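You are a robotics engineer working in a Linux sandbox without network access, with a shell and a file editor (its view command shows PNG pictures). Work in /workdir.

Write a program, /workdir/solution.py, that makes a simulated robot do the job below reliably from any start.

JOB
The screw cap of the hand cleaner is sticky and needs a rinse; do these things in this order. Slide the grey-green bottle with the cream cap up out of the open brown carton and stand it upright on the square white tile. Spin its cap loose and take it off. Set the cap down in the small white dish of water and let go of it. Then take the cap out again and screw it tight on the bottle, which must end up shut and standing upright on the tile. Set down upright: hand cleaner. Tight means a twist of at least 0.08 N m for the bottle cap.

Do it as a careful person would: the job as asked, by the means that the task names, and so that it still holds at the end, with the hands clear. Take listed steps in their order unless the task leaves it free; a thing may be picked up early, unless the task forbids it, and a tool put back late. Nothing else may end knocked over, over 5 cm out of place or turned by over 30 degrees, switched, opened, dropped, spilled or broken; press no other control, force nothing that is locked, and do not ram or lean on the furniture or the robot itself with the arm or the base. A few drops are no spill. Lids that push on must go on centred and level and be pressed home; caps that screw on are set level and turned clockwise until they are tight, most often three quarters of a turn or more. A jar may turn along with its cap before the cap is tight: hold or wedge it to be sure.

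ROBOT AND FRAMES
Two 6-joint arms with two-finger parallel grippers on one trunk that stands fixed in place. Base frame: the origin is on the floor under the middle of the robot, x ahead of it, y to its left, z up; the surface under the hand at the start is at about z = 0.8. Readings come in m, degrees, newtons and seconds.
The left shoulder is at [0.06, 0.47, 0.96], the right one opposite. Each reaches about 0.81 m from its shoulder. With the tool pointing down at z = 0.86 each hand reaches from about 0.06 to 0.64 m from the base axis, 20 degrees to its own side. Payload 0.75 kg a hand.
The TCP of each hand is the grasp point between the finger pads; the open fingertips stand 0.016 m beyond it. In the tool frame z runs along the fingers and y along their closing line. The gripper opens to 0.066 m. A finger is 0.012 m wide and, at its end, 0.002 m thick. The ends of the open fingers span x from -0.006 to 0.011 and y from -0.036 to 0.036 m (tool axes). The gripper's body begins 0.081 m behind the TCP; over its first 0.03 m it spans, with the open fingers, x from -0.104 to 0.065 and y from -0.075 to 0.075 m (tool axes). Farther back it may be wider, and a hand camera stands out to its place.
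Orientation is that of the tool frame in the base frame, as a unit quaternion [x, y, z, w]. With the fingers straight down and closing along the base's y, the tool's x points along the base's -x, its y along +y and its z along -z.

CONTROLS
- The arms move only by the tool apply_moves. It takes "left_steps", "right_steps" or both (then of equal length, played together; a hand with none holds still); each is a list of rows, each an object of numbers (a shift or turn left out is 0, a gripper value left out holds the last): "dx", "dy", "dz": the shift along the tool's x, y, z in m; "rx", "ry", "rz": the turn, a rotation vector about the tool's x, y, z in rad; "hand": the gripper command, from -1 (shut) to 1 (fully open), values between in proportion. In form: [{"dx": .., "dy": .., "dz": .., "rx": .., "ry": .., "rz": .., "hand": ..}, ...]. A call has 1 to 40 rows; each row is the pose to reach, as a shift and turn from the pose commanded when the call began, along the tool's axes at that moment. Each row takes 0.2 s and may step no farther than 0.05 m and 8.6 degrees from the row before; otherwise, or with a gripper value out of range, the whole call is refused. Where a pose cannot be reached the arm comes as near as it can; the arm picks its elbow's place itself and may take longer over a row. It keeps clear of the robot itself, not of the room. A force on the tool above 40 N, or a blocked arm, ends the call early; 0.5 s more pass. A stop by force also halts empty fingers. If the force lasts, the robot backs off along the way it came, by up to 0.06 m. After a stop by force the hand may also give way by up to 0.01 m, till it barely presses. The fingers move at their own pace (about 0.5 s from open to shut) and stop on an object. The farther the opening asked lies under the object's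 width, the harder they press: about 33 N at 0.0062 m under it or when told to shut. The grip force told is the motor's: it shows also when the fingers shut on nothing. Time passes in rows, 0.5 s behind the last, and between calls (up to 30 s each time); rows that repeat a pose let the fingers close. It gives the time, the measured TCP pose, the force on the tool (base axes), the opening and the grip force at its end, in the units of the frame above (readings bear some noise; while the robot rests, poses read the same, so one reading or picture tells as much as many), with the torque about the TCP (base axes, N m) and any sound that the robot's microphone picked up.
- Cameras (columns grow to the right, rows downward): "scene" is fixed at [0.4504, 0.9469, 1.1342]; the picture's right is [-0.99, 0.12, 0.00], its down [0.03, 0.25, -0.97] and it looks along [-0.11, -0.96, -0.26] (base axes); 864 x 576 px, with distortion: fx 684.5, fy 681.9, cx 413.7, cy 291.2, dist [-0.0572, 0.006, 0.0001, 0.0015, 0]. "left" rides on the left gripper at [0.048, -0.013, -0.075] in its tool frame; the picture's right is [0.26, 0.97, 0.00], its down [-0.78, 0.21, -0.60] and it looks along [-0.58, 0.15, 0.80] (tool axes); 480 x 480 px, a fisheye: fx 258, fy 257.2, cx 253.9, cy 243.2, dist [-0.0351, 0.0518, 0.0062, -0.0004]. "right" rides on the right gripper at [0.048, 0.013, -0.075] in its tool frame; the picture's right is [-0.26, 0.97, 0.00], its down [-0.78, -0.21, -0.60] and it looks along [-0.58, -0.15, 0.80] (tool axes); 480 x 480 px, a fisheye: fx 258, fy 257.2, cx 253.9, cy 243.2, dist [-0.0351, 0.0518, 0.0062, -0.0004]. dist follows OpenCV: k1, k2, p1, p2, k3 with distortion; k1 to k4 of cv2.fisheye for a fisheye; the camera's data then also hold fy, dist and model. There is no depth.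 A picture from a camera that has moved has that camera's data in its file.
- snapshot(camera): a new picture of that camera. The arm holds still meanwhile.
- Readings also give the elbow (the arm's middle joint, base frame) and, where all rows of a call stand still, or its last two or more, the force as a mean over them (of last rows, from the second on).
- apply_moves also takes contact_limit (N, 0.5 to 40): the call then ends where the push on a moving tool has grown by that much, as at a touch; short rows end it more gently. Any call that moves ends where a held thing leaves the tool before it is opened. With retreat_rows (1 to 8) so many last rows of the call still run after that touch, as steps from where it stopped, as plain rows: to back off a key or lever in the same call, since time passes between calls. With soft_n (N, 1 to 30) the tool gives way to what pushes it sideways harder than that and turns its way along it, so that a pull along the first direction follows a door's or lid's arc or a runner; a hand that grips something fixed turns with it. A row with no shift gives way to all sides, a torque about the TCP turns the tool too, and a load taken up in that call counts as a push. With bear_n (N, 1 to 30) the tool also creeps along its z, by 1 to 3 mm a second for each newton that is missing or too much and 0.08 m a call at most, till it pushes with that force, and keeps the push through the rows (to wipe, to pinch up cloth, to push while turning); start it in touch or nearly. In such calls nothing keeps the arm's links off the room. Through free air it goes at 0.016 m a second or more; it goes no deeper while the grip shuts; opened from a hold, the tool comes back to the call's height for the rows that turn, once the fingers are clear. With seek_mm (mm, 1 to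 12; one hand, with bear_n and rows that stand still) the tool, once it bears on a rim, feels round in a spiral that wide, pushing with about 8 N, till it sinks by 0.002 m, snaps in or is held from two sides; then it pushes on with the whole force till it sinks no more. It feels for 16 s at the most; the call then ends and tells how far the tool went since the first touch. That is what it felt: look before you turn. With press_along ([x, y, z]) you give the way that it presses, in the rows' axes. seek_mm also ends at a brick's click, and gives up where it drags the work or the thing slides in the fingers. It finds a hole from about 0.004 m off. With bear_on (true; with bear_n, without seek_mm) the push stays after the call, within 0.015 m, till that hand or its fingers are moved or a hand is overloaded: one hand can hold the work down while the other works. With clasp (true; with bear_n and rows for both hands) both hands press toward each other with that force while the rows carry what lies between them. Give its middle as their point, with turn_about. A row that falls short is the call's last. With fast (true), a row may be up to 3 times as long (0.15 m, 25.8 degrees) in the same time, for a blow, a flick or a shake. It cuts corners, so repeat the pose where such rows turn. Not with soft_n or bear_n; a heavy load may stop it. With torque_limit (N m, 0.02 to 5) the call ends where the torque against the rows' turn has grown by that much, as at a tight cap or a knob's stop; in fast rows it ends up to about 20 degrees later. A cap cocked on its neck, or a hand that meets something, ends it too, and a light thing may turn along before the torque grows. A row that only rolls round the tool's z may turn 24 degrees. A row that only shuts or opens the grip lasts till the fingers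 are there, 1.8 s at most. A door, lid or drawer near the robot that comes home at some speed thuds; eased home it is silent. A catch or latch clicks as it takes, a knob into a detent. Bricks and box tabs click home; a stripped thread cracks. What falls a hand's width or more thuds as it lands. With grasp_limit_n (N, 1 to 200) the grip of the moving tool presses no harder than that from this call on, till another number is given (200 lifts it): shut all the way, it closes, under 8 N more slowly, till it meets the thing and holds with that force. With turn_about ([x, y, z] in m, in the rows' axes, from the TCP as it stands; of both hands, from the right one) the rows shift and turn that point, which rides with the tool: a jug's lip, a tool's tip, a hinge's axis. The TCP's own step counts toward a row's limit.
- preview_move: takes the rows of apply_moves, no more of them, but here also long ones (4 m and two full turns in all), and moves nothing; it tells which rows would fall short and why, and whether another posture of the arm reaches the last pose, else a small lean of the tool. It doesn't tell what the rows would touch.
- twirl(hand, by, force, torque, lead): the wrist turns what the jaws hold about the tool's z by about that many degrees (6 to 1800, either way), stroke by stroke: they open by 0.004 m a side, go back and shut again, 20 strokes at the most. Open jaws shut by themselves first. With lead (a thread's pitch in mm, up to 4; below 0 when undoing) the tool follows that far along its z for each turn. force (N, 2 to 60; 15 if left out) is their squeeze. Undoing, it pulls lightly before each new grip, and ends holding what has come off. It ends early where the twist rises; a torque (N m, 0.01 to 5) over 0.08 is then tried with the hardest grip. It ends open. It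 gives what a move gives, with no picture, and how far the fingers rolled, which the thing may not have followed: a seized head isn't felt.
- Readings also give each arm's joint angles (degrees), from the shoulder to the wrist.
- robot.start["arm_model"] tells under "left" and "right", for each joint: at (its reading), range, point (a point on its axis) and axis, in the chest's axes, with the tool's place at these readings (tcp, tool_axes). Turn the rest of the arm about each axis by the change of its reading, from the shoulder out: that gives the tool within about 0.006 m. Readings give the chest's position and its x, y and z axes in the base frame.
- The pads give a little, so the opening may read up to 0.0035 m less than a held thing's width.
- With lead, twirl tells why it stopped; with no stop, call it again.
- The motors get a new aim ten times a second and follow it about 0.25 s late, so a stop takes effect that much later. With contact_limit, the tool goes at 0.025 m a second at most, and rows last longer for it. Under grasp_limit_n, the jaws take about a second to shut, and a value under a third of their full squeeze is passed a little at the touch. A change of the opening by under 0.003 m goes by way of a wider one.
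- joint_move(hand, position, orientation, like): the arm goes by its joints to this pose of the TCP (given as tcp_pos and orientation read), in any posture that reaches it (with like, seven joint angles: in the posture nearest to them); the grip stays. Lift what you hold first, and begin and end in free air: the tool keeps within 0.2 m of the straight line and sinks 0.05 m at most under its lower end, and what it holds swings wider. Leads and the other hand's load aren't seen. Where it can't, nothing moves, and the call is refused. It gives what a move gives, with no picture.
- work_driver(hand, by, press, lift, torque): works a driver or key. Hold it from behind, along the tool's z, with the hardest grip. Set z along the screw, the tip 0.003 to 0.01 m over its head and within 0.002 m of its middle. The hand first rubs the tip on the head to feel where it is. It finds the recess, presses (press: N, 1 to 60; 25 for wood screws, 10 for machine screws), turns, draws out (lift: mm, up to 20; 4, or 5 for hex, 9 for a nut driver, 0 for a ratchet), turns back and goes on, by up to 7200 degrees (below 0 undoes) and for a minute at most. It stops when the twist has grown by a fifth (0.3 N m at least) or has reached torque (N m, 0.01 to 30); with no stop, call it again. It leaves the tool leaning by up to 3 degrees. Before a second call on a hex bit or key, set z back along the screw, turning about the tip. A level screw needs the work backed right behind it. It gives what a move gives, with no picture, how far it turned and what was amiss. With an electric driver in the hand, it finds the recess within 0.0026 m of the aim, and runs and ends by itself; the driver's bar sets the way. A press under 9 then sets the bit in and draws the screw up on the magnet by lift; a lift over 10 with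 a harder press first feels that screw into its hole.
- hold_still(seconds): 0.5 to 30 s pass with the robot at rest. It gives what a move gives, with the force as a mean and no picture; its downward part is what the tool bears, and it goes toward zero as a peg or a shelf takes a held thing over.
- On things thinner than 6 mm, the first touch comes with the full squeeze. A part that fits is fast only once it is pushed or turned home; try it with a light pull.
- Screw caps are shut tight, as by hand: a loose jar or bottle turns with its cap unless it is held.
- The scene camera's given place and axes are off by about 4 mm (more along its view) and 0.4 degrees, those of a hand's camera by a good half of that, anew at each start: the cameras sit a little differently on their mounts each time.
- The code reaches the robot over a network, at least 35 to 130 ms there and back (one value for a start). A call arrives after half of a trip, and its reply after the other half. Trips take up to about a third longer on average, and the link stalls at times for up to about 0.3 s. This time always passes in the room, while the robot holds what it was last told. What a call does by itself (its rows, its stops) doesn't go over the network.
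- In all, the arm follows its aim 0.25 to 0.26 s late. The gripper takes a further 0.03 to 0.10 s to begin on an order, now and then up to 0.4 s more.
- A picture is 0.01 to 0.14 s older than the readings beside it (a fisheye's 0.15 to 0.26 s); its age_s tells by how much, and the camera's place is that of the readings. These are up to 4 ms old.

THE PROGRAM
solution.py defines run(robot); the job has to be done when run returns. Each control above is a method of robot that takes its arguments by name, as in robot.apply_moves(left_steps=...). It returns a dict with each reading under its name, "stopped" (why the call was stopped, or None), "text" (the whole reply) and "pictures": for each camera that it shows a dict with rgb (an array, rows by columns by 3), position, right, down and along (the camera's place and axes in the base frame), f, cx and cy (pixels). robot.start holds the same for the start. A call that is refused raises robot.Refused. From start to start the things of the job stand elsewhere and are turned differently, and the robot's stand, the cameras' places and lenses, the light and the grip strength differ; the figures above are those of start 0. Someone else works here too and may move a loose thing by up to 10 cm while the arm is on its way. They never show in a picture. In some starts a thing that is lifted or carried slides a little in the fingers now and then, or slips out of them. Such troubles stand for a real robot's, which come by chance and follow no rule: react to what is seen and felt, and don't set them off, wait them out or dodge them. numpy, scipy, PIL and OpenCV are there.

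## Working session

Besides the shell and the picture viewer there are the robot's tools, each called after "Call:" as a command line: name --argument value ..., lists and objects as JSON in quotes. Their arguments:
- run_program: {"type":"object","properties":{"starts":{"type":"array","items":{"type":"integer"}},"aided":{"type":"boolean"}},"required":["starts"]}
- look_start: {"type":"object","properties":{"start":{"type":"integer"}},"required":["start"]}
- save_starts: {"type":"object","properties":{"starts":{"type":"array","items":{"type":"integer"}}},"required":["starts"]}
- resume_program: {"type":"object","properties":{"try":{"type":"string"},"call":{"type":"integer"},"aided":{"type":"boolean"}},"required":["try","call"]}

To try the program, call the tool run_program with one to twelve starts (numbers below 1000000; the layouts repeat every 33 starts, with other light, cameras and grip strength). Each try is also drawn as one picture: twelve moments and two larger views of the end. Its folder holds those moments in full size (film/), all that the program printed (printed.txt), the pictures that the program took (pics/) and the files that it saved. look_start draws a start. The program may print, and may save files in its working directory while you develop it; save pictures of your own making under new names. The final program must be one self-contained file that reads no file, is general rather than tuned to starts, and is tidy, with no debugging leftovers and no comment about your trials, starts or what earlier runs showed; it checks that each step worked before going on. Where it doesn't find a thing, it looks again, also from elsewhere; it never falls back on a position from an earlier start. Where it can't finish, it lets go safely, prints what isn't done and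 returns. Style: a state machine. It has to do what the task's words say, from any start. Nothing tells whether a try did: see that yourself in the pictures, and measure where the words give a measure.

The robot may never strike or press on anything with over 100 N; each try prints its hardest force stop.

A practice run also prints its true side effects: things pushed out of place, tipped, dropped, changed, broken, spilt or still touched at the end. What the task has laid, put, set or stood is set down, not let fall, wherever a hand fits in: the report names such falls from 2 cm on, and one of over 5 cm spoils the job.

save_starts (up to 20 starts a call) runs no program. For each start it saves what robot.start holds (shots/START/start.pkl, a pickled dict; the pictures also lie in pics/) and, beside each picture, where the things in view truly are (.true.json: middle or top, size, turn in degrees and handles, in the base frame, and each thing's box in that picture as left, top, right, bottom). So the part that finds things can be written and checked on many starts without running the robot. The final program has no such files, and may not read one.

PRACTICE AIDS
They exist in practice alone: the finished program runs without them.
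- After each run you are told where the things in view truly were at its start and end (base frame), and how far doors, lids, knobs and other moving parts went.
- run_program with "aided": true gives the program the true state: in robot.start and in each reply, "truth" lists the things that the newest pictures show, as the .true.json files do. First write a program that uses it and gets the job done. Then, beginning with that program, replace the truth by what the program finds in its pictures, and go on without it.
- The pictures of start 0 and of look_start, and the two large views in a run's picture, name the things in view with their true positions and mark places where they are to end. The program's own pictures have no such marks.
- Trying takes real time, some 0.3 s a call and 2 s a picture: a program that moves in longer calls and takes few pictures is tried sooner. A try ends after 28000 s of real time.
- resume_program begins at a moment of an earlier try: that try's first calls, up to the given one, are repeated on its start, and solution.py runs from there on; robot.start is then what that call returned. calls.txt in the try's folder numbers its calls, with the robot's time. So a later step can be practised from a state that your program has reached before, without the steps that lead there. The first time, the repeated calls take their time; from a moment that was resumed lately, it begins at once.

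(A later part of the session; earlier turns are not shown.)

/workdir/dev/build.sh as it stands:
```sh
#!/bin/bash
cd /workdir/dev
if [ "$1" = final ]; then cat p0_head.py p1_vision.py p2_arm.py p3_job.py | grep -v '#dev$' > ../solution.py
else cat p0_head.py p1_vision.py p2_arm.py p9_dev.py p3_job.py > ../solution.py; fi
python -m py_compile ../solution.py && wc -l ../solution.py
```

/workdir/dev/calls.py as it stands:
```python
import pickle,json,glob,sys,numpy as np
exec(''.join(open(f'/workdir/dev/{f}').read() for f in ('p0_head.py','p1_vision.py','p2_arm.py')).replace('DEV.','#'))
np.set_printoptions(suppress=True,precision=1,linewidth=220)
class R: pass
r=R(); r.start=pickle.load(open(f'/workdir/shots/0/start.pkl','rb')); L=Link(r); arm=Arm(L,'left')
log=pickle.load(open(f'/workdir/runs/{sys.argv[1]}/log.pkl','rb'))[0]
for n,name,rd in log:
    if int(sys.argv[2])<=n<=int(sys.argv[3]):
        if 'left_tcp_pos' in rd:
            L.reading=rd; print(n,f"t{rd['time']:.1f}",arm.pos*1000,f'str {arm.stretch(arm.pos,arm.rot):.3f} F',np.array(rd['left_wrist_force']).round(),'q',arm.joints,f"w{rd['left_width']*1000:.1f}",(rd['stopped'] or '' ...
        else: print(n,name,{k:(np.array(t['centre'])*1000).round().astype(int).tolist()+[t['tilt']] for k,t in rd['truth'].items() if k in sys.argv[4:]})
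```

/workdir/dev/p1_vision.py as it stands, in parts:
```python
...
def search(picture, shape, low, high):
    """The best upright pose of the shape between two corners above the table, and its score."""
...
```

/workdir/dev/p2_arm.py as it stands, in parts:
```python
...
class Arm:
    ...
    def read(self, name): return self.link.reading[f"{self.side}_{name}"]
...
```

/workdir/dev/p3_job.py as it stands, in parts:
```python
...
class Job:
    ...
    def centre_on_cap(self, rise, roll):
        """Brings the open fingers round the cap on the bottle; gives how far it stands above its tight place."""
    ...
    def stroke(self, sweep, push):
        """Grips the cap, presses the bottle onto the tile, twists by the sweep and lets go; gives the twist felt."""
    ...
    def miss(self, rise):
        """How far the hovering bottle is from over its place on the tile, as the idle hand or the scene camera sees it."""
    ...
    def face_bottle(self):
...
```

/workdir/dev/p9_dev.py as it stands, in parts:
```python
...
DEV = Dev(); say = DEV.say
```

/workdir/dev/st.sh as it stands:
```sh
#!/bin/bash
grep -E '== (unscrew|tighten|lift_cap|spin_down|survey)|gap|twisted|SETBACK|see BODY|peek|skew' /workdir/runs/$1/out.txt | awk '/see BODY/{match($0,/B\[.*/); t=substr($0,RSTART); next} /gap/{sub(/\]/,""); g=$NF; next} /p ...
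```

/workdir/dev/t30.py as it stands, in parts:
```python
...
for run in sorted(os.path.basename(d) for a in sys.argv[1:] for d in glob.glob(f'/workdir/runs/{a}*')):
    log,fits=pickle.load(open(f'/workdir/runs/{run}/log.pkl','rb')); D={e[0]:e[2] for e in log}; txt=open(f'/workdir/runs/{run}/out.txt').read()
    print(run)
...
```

```bash
cd /workdir/dev; awk -F'[][]' '$2>=22 && $2<=30' ../runs/025_start2/out.txt | cut -c1-190; grep -c 'seat missed' ../runs/025*/out.txt | tr '\n' ' ' | sed 's/..\/runs\/025_start//g; s/\/out.txt//g'; cat rv.py | head -30
```

```text
[22]   see WHOLE_BODY 0.67 [ 391   88 1098] tilt [-9. -1.] hand [-35.8  -7.8 -35.7] B[397 107 978] y75 t1 C[ 396  108 1045] y75 t1
[22]   scan TILE 0.48 [397  39 831] tilt [-1.6  4.5] hand [204.7 -55.1  79.9] [0.397, 0.109, 0.803]
[23]   see WHOLE_BODY 0.71 [ 399  101 1050] tilt [-0.4  0.7] hand [-1.4 -2.   0.7] B[397 108 978] y75 t1 C[ 396  108 1045] y75 t1
[23]   scan TILE 0.99 [372  95 796] tilt [0.9 1.6] hand [230.4   5.  107. ] [0.397, 0.109, 0.803]
[23]   miss [17.4  5.2  0. ] true [   0.    1. -175.] stretch 547.33
[25]   see WHOLE_BODY 0.57 [414  65 992] tilt [-3.1  0.8] hand [ -3.7 -34.6 -33.7] B[414 115 900] y76 t0 C[415 116 967] y76 t0
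[25]   scan TILE 0.63 [387  23 828] tilt [-4.3  1.4] hand [159.9 -57.6  11.1] [0.397, 0.109, 0.803]
[25]   miss [-42.6  -2.9   0. ] true [-32.3  13.9 -97. ] stretch 538.4
[27]   see WHOLE_BODY 0.68 [ 365   79 1011] tilt [-2.2  0.3] hand [-28.  -15.6 -42.8] B[370 111 894] y76 t1 C[371 112 961] y76 t1
[27]   scan TILE 0.57 [400  31 818] tilt [-0.6  5.6] hand [133.8 -79.6  60.1] [0.397, 0.109, 0.803]
[28]   see WHOLE_BODY 0.52 [383 108 947] tilt [ 0.4 -0.9] hand [10.  -4.  17.8] B[370 111 894] y76 t1 C[371 112 961] y76 t1
[28]   miss [0. 0. 0.] true [ 11.7  17.9 -91. ] stretch 519.84
[29]   down 12.0 [ 0.6  0.3 14.2] [1.8 2.2 3.3]
[30]   down 3.0 [ 0.4 -0.3  3.1] [-0.2  2.6  2.5]
11:0 16:0 18:0 2:1 3:1 5:2 6:0 7:0 8:0 9:1 import sys,os
from util import *
src=''.join(open(f'/workdir/dev/{f}').read() for f in ('p0_head.py','p1_vision.py')); exec(src)
def load(run,i):
    D=f'/workdir/runs/{run}'; snaps=[int(l.split()[0]) for l in open(D+'/calls.txt') if 'snapshot' in l]
    f=[f for f in sorted(glob.glob(D+'/pics/*.png'),key=lambda f:int(os.path.basename(f).split('_')[0])) if '/000_' not in f][snaps.index(i)]; d=json.load(open(f[:-3]+'json')); d['rgb']=cv2.imread(f)[:,:,::-1].copy(); return d
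def draw(pic,items,label='',zoom=1.3,W=480):
    uv=[pic.project(sh.outline((pic.eye-p)@R)[0]@R.T+p) for sh,p,R in items]
    if uv and zoom: a=np.vstack(uv); c=(a.min(0)+a.max(0))/2; size=int(max(np.ptp(a,axis=0).max()*zoom,140))
    else: c=np.array(pic.free.shape[::-1])/2; size=pic.free.shape[1]
    S=W/size; M=np.array([[S,0,W/2-S*c[0]],[0,S,W/2-S*c[1]]]); rgb=pic.data['rgb'].copy(); rgb[...,2]=np.where(pic.free==0,np.minimum(255,rgb[...,2].astype(int)+30),rgb[...,2])
    im=cv2.warpAffine(rgb,M,(W,W),flags=cv2.INTER_CUBIC)
    for u,col in zip(uv,[(255,0,0),(0,255,255),(255,0,255),(0,0,255)]):
        for q in u@M[:,:2].T+M[:,2]: cv2.circle(im,(int(round(q[0])),int(round(q[1]))),1,col,-1)
    cv2.putText(im,label,(5,20),0,0.6,(0,255,0),2); return im
def restore(run,n,fits):
    pic=Picture(load(run,n)); F=[f for f in fits if f[0]==n]
    if F: pic.eye=F[0][2]; pic.free=np.unpackbits(F[0][4]).reshape(pic.free.shape)
    return pic,F
if __name__=='__main__':
    ims=[]
    for a in sys.argv[1:]:
        if '_' in a: run=a; log,fits=pickle.load(open(f'/workdir/runs/{run}/log.pkl','rb')); continue
        n=int(a.rstrip('w')); pic,F=restore(run,n,fits)
        ims.append(draw(pic,[(globals()[f[1]],f[5],f[6]) for f in F if f[1]],f'{n} '+' '.join(f'{f[7]:.2f}' for f in F),0 if a[-1]=='w' else 1.3))
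    grid(ims,4,'/workdir/v/a.jpg')
```

```bash
cd /workdir/dev; for s in 5 3; do echo "-- $s"; awk '/== seat_cap/{f=1} /== spin_down/{f=0} f' ../runs/025_start$s/out.txt | grep -E 'gap|seat|slant' | sed -E 's/ +/ /g' | tr '\n' ';' | cut -c1-900; echo; done
```

```text
-- 5
[151] == seat_cap left 265.0;[152] slant 3.3 stretch 521.02;[156] gap [-0.5 1.3 25.4];[160] gap [ 0.2 1.6 15. ];[164] gap [-1.2 0.7 8.2];[168] gap [ 0.7 -0.4 10.4];[170] gap [ 2.5 -2.7 5.7];[170] seat missed;[174] gap [ 0.4 0.7 17.8];[178] gap [-1.6 2.2 10.3];[180] gap [-1. 2. 5.3];[180] seat missed;[184] gap [ 4.1 -3.1 17.3];[188] gap [-0.9 -0.1 10. ];[190] gap [0.1 0.4 3.3];

-- 3
[147] == seat_cap left 266.1;[148] slant 2.49 stretch 491.04;[152] gap [ 1.6 1. 26.3];[156] gap [ 0.4 0.4 14.9];[160] gap [ 1.1 -0.5 9.7];[164] gap [-0.5 -0.2 11. ];[166] gap [ 1.7 -1.9 4.8];[166] seat missed;[170] gap [-1.3 -0.4 18.2];[174] gap [-2.5 3.6 6.7];[176] gap [-1.6 1.4 9.7];[178] gap [-0. 0.3 2.6];
```

```bash
cd /workdir/dev; python rv.py 025_start2 22w 25w 27w 28w; python calls.py 025_start5 160 191 cap bottle | cut -c1-170
```

```text
160 snap left {'bottle': [370, 116, 871, 0], 'cap': [371, 118, 952, 1]}
161 t277.3 [374.6 115.8 960.2] str 0.524 F [ 5. -6.  6.] q [48.8 26.5 71.6 -1.1 84.9  0.8] w23.2 
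162 t278.6 [374.9 115.7 959.5] str 0.523 F [ 4. -5.  6.] q [48.8 26.5 71.7 -1.1 84.6  0.8] w23.2 
163 t280.0 [372.9 116.6 956.3] str 0.522 F [ 5. -6.  6.] q [48.8 26.7 72.1 -0.8 84.7  0.4] w23.2 
164 snap left {'bottle': [370, 116, 871, 0], 'cap': [369, 117, 945, 1]}
165 t281.5 [371.9 117.1 957.2] str 0.522 F [-7.  8. -2.] q [48.8 26.5 72.1 -0.6 84.9  0.6] w23.2 
166 t282.9 [374.5 115.5 958.2] str 0.523 F [-12.  13.  -3.] q [48.8 26.6 71.7 -0.9 84.6  0.5] w23.2 
167 t284.2 [374.6 115.7 959.1] str 0.524 F [-12.  14.  -4.] q [48.8 26.6 71.6 -1.  84.8  0.6] w23.2 
168 snap left {'bottle': [370, 116, 871, 0], 'cap': [371, 116, 948, 1]}
169 t286.0 [376.4 113.7 954.6] str 0.522 F [ 4. -5.  9.] q [48.8 26.8 72.2 -1.  83.3  0.6] w23.2 
170 snap left {'bottle': [370, 116, 871, 0], 'cap': [373, 114, 943, 1]}
171 t288.0 [371.2 119.4 962.2] str 0.522 F [-1.  1. -9.] q [48.8 25.9 72.1 -1.  85.6  0.6] w23.2 
172 t289.3 [373.2 118.4 966.3] str 0.524 F [-2.  2. -8.] q [48.7 25.8 71.5 -0.9 85.8  0.5] w23.2 
173 t290.7 [374.2 116.8 966.5] str 0.524 F [ 12. -13.   1.] q [48.7 25.8 71.5 -0.7 85.2  0.6] w23.2 
174 snap left {'bottle': [370, 116, 871, 0], 'cap': [371, 117, 955, 1]}
175 t292.3 [373.3 115.6 961.5] str 0.521 F [ 11. -13.   2.] q [48.9 25.8 72.4 -1.  84.   0.7] w23.2 
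176 t293.6 [371.5 117.6 958.8] str 0.520 F [ 14. -17.   2.] q [49.  25.7 73.1 -1.  83.9  0.8] w23.2 
177 t295.0 [372.2 118.3 959. ] str 0.520 F [-1.  0. -6.] q [48.8 25.7 73.1 -1.  84.   0.7] w23.2 
178 snap left {'bottle': [370, 116, 871, 0], 'cap': [369, 118, 948, 1]}
179 t296.8 [372.9 118.2 954.6] str 0.516 F [ 13. -15.   7.] q [48.7 25.3 74.6 -0.9 82.   0.5] w23.2 
180 snap left {'bottle': [370, 116, 871, 0], 'cap': [370, 118, 943, 1]}
181 t298.7 [373.2 117.  960.1] str 0.525 F [-12.  15.  -5.] q [48.8 26.9 71.1 -1.  86.   0.7] w23.2 
182 t300.1 [372.8 115.7 965.4] str 0.528 F [-12.  16.  -6.] q [49.  26.9 70.  -1.  87.   0.8] w23.2 
183 t301.4 [373.5 115.9 965.9] str 0.528 F [-10.  12.  -4.] q [48.8 27.  69.8 -0.8 87.2  0.6] w23.2 
184 snap left {'bottle': [365, 120, 871, 0], 'cap': [370, 116, 954, 2]}
185 t303.4 [370.3 119.  961.7] str 0.519 F [ 16. -17.   4.] q [48.8 25.2 73.3 -0.8 84.2  0.3] w23.2 
186 t304.8 [368.1 118.2 960.6] str 0.518 F [ 14. -17.   2.] q [49.2 25.3 73.5 -0.9 84.2  0.7] w23.2 
187 t306.1 [368.2 119.2 958.6] str 0.517 F [ 14. -18.   3.] q [49.1 25.2 74.  -0.9 83.8  0.9] w23.2 
188 snap left {'bottle': [365, 120, 871, 0], 'cap': [365, 119, 947, 1]}
189 t307.9 [368.8 119.6 952.3] str 0.513 F [ 14. -17.   5.] q [49.  25.1 75.4 -1.  82.   1. ] w23.2 
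190 snap left {'bottle': [365, 119, 871, 1], 'cap': [366, 119, 941, 1]}
191 t309.5 [369.5 120.2 951.6] str 0.513 F [ 12. -14.   3.] q [49.  25.  75.7 -1.2 81.7  1.4] w53.2 
```

View /workdir/v/a.jpg

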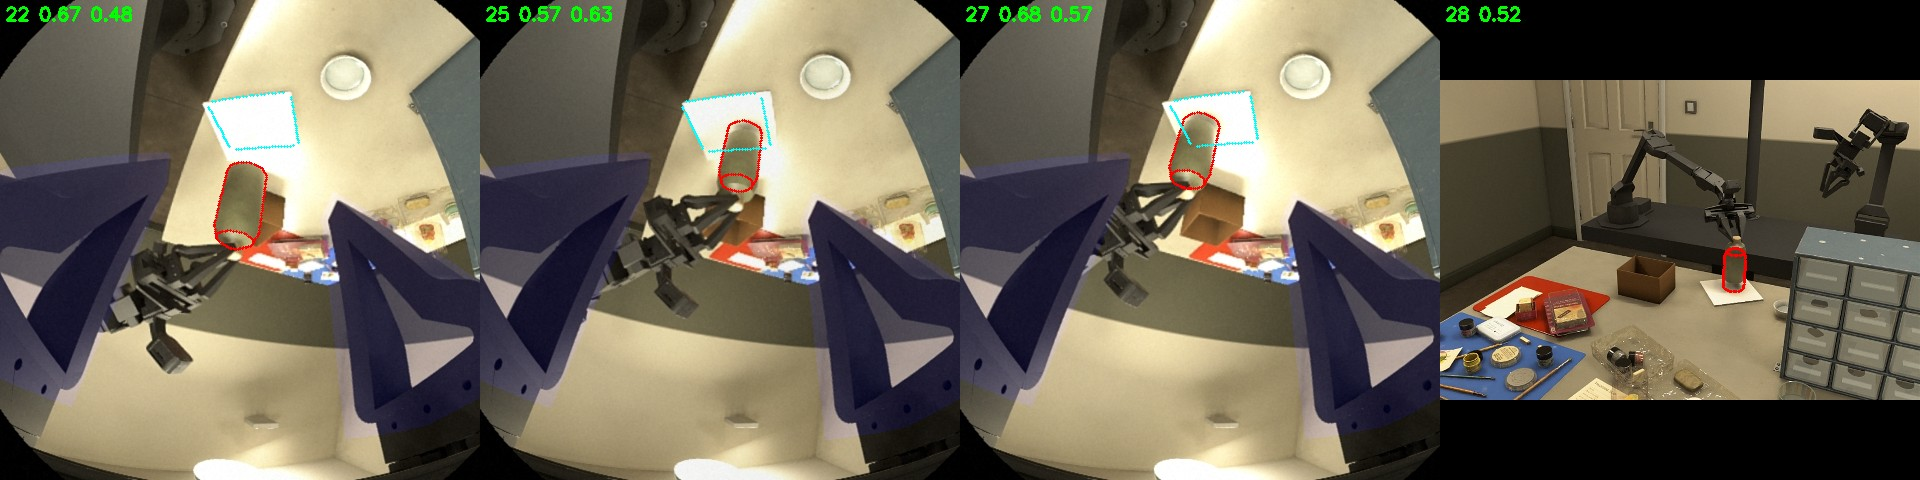

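```bash
cd /workdir/dev; cat > t32.py <<'EOF'
# miss(): scores against error
import re,glob,numpy as np
rows=[]
for f in sorted(glob.glob('/workdir/runs/025*/out.txt')):
    L=open(f).read().split('\n')
    for i,l in enumerate(L):
        m=re.match(r'\[(\d+)\]\s+(miss|off tile [\d.]+) \[(.*?)\] true (?:\d+ )?\[(.*?)\]',l)
        if m:
            e=np.array(m[3].split(),float)[:2]-np.array(m[4].split(),float)[:2]
            s=[re.search(r'(see|scan) (\w+) ([\d.]+)',x) for x in L[i-2:i]]
            rows.append((round(np.linalg.norm(e)),m[2][:4],f.split('/')[3][9:],*[x and x[3] for x in s]))
for r in sorted(rows)[::-1][:14]: print(r)
print(len(rows),'tile scores',np.percentile([float(r[4]) for r in rows if r[4]],[0,5,10,25,50]),'bottle',np.percentile([float(r[3]) for r in rows if r[3]],[0,5,10,25,50]))
EOF
python t32.py
cat > exp1.txt <<'EOF'
job.skew = np.r_[np.array([-1.5,.8,.1])/72000,np.radians([-.3,.1,0])/72]; DEV.PEEK = True
def exp():
    job.cap_state = 'tight'; job.face_bottle()
    for push in (2, 4, 6, 8, 10, 12, 14):
        job.centre_on_cap(0.004, -14); job.stroke(28, push)
job.recover = None; state = exp
EOF
./mk_resume.sh 025_start2 251 "$(cat exp1.txt)"
```

```text
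(28, 'miss', '11', '0.64', '0.84')
(24, 'off ', '11', '0.74', '0.83')
(24, 'miss', '11', '0.61', '0.66')
(21, 'miss', '2', '0.57', '0.52')
(20, 'miss', '2', '0.57', '0.63')
(18, 'miss', '2', '0.71', '0.99')
(17, 'off ', '18', '0.79', '0.89')
(16, 'off ', '7', '0.79', '0.92')
(15, 'miss', '9', '0.69', '0.86')
(13, 'miss', '7', '0.68', '0.82')
(12, 'off ', '8', '0.76', '0.82')
(12, 'miss', '9', '0.7', '0.88')
(10, 'off ', '6', '0.77', '0.93')
(10, 'off ', '2', '0.92', '0.61')
53 tile scores [0.52  0.626 0.666 0.8   0.84 ] bottle [0.56  0.588 0.612 0.68  0.76 ]
```

Call:
resume_program --try "025_start2" --call 251 --aided true

```text
start 2: the program ran to its end; ended at 547 s after 74 calls; force stops 0; side effects: none; picture: runs/026_start2/film.png
truly, at the start (base frame, m): hand cleaner bottle middle [0.495, -0.112, 0.869], turned 66.0 degrees; baking tile top [0.397, 0.109, 0.805], turned -142.0 degrees; bottle cap middle [0.495, -0.112, 0.936], turned 66.0 degrees; mixing dish top [0.458, 0.288, 0.804], turned -109.0 degrees; baking tile middle [0.397, 0.109, 0.803], turned -142.0 degrees; mixing dish middle [0.458, 0.288, 0.813], turned -109.0 degrees; open carton middle [0.5, -0.12, 0.842], turned 90.0 degrees
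truly, at the end (base frame, m): hand cleaner bottle middle [0.379, 0.134, 0.871], turned 92.0 degrees; baking tile top [0.398, 0.11, 0.805], turned -142.0 degrees; bottle cap middle [0.379, 0.134, 0.939], turned -86.0 degrees; mixing dish top [0.458, 0.285, 0.804], turned -110.0 degrees; baking tile middle [0.398, 0.11, 0.803], turned -142.0 degrees; mixing dish middle [0.458, 0.285, 0.813], turned -110.0 degrees; open carton middle [0.5, -0.12, 0.842], turned 90.0 degrees; marbled clay charm middle [0.649, 0.38, 0.96], turned 180.0 degrees; second left small parts cabinet drawer middle [0.65, 0.38, 0.975], slid to 0.0 (shut 0.0, open 0.125); third left small parts cabinet drawer middle [0.65, 0.38, 0.902], slid to 0.0 (shut 0.0, open 0.125); marbled clay charm middle [0.649, 0.38, 0.887], turned 140.0 degrees; top left small parts cabinet drawer middle [0.65, 0.38, 1.048], slid to 0.0 (shut 0.0, open 0.125); bottom left small parts cabinet drawer middle [0.65, 0.38, 0.829], slid to 0.0 (shut 0.0, open 0.125); spool of waxed cord middle [0.649, 0.379, 0.824], turned 90.0 degrees; marbled clay charm middle [0.649, 0.477, 0.96], turned -170.0 degrees; second second small parts cabinet drawer middle [0.65, 0.477, 0.975], slid to 0.0 (shut 0.0, open 0.125)
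truly, parts that move: top left small parts cabinet drawer slides from 0 (shut) to 125 (open) mm: 0 at the start, 0 to 0 on the way, 0 at the end; top second small parts cabinet drawer slides from 0 (shut) to 125 (open) mm: 0 at the start, 0 to 0 on the way, 0 at the end; second left small parts cabinet drawer slides from 0 (shut) to 125 (open) mm: 0 at the start, 0 to 0 on the way, 0 at the end; second second small parts cabinet drawer slides from 0 (shut) to 125 (open) mm: 0 at the start, 0 to 0 on the way, 0 at the end; third left small parts cabinet drawer slides from 0 (shut) to 125 (open) mm: 0 at the start, 0 to 0 on the way, 0 at the end; top third small parts cabinet drawer slides from 0 (shut) to 125 (open) mm: 0 at the start, 0 to 0 on the way, 0 at the end; bottom left small parts cabinet drawer slides from 0 (shut) to 125 (open) mm: 0 at the start, 0 to 0 on the way, 0 at the end; third second small parts cabinet drawer slides from 0 (shut) to 125 (open) mm: 0 at the start, 0 to 0 on the way, 0 at the end
Not done: rinsing the cap.
```

```bash
cd /workdir/dev; ./st.sh 026_start2 | cut -c1-200
```

```text
[17] 28 2 0.11 [-1. 2. 3.] [-0. 0. -0.5] [-0.2 -0.3 -0.8] 1 gap 0.1] B377,127 y-27 y91 -> [379 128] [1 0] 1 -26.0 91.0 -> [378 128] [0 0] 0 1.0 119.0
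[25] 28 4 0.14 [-2. 2. 3.] [-1. -0.1 -0.5] [-1.8 -0.1 -0.2] 0 gap 0.1] B378,128 y1 y119 -> [378 129] [0 0] 0 1.0 119.0 -> [376 130] [0 0] 0 29.0 146.0
[33] 28 6 0.23 [-1. 0. 10.] [-0.4 -0.6 -0.4] [-0.5 -1.4 -0.6] 1 gap ] B376,130 y29 y146 -> [377 130] [0 0] 0 28.0 146.0 -> [376 130] [0 0] 0 54.0 172.0
[40] 28 8 0.26 [4. -5. 11.] [-0.3 -0.3 -0.5] [0.6 0.1 -0.7] 0 gap 0.] B376,130 y55 y172 -> [377 130] [0 0] 0 54.0 172.0 -> [378 131] [0 0] 0 81.0 -161.0
[57] 28 10 0.16 [2. -2. 15.] [-0.4 -0.4 -0.2] [0.1 0.2 -1.5] 1 gap -0.] B378,131 y82 y-160 -> [378 132] [0 0] 0 82.0 -161.0 -> [378 133] [0 0] 0 91.0 -142.0
[65] 28 12 0.14 [1. -2. 15.] [-0.9 -0.5 -0.3] [-0.1 -0.4 -0.3] 0 gap 0.1] B378,133 y92 y-142 -> [379 133] [0 0] 0 92.0 -141.0 -> [379 133] [0 0] 0 92.0 -113.0
[72] 28 14 0.11 [-4. 0. 16.] [-0.6 -0.3 -1.6] [-0. -0.4 -1.6] 0 gap 0.3] B379,133 y92 y-112 -> [379 134] [0 0] 0 92.0 -113.0 -> [379 134] [0 0] 0 92.0 -86.0
```

```bash
cd /workdir/dev; awk -F'[][]' '$2>=3 && $2<=3 || $2>=24 && $2<=37' ../runs/025_start11/out.txt | grep -v down | cut -c1-170; python rv.py 025_start11 3 25 27 37
```

```text
[3]   scan BOTTLE 0.74 [478  -2 942] tilt [2.7 5. ] hand [-210.5 -103.4  350.8] B[495 -12 869] y66 t0 C[495 -12 936] y66 t0
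[3]   scan TILE 0.83 [525 221 804] tilt [ 3.  -0.5] hand [-21.6  76.4 407.1] [0.527, 0.173, 0.803]
[3]   off tile 208.93 [ -46.1 -204.7   -0. ] true 188 [ -32. -185.]
[3] == pick_bottle left 7.6
[26]   see WHOLE_BODY 0.64 [ 507  201 1074] tilt [3.8 4.5] hand [-16.   -8.9  -9.2] B[499 195 983] y92 t2 C[ 500  197 1050] y92 t2
[26]   scan TILE 0.84 [528 229 817] tilt [-4.9  2. ] hand [174.9  13.3 164.7] [0.527, 0.173, 0.803]
[26]   miss [ 7.4 12.4 -0. ] true [  13.5  -14.5 -180. ] stretch 439.36
[28]   see WHOLE_BODY 0.61 [514 231 991] tilt [1.7 3.4] hand [-7.1  6.9 -7.4] B[508 209 905] y92 t1 C[509 210 972] y92 t1
[28]   scan TILE 0.66 [531 235 813] tilt [-4.7  0.9] hand [125.    4.1 114.1] [0.527, 0.173, 0.803]
[28]   miss [ 1.8 -4.9 -0. ] true [   4.4  -28.7 -102. ] stretch 406.54
[34] == survey left 65.4
[37]   scan WHOLE_BODY 0.8 [496 199 913] tilt [2.3 2.5] hand [-72.7  42.9 307. ] B[506 203 871] y92 t0 C[506 203 938] y92 t0
[37]   scan TILE 0.97 [506 176 783] tilt [0.8 1.3] hand [-33.6  35.8 433.2] [0.527, 0.173, 0.803]
[37]   off tile 26.51 [-17.5  30.2   0. ] true 27 [-21.  30.]
[37] == face_bottle left 70.1Traceback (most recent call last):
  File "/workdir/dev/rv.py", line 24, in <module>
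    n=int(a.rstrip('w')); pic,F=restore(run,n,fits)
                                ~~~~~~~^^^^^^^^^^^^
  File "/workdir/dev/rv.py", line 17, in restore
    pic=Picture(load(run,n)); F=[f for f in fits if f[0]==n]
                ~~~~^^^^^^^
  File "/workdir/dev/rv.py", line 6, in load
    f=[f for f in sorted(glob.glob(D+'/pics/*.png'),key=lambda f:int(os.path.basename(f).split('_')[0])) if '/000_' not in f][snaps.index(i)]; d=json.load(open(f[:-3]+'json')); d['rgb']=cv2.imread(f)[:,:,::-1].copy(); return d
                                                                                                                              ~~~~~~~~~~~^^^
ValueError: 25 is not in list
```

View /workdir/v/a.jpg

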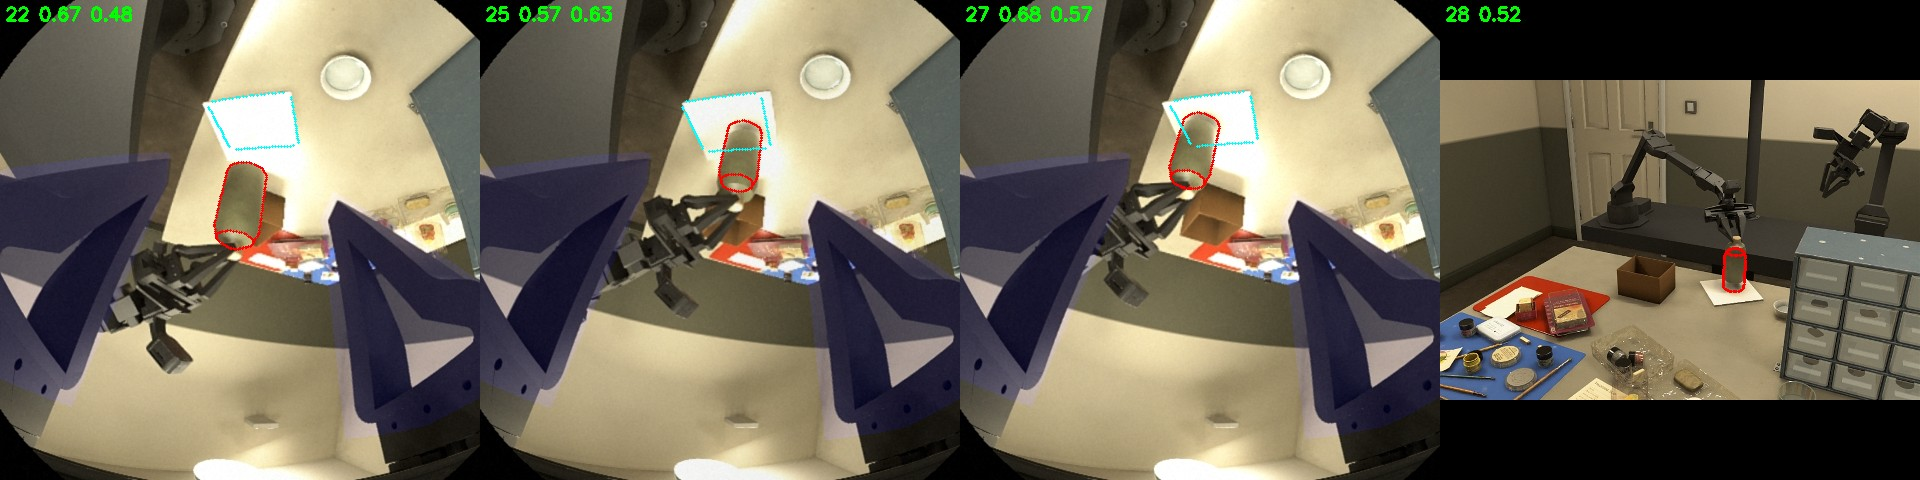

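```bash
cd /workdir/dev; python rv.py 025_start11 3 26 28 37
```

```text
(no output)
```

View /workdir/v/a.jpg

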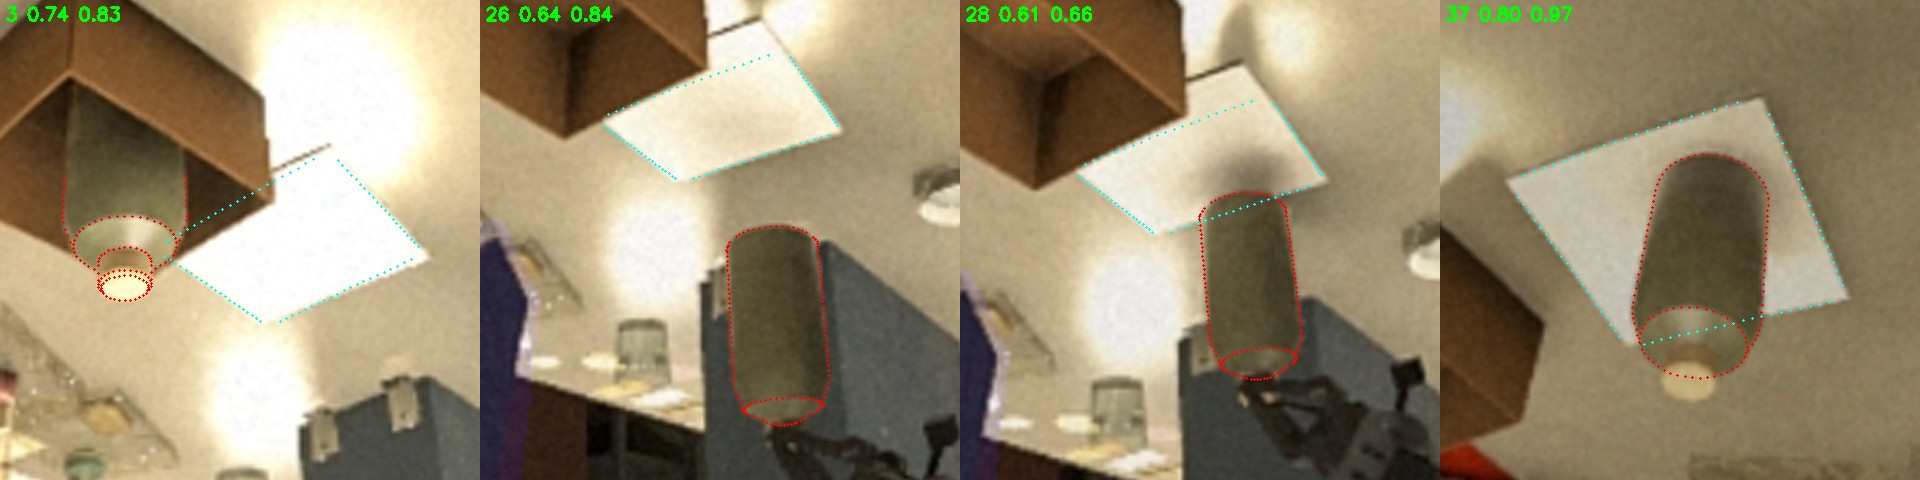

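```bash
cd /workdir/dev; cp p3_job.py old_p3_job_v4.py; cp p2_arm.py old_p2_arm_v4.py; ./build.sh
```

```text
1034 ../solution.py
```

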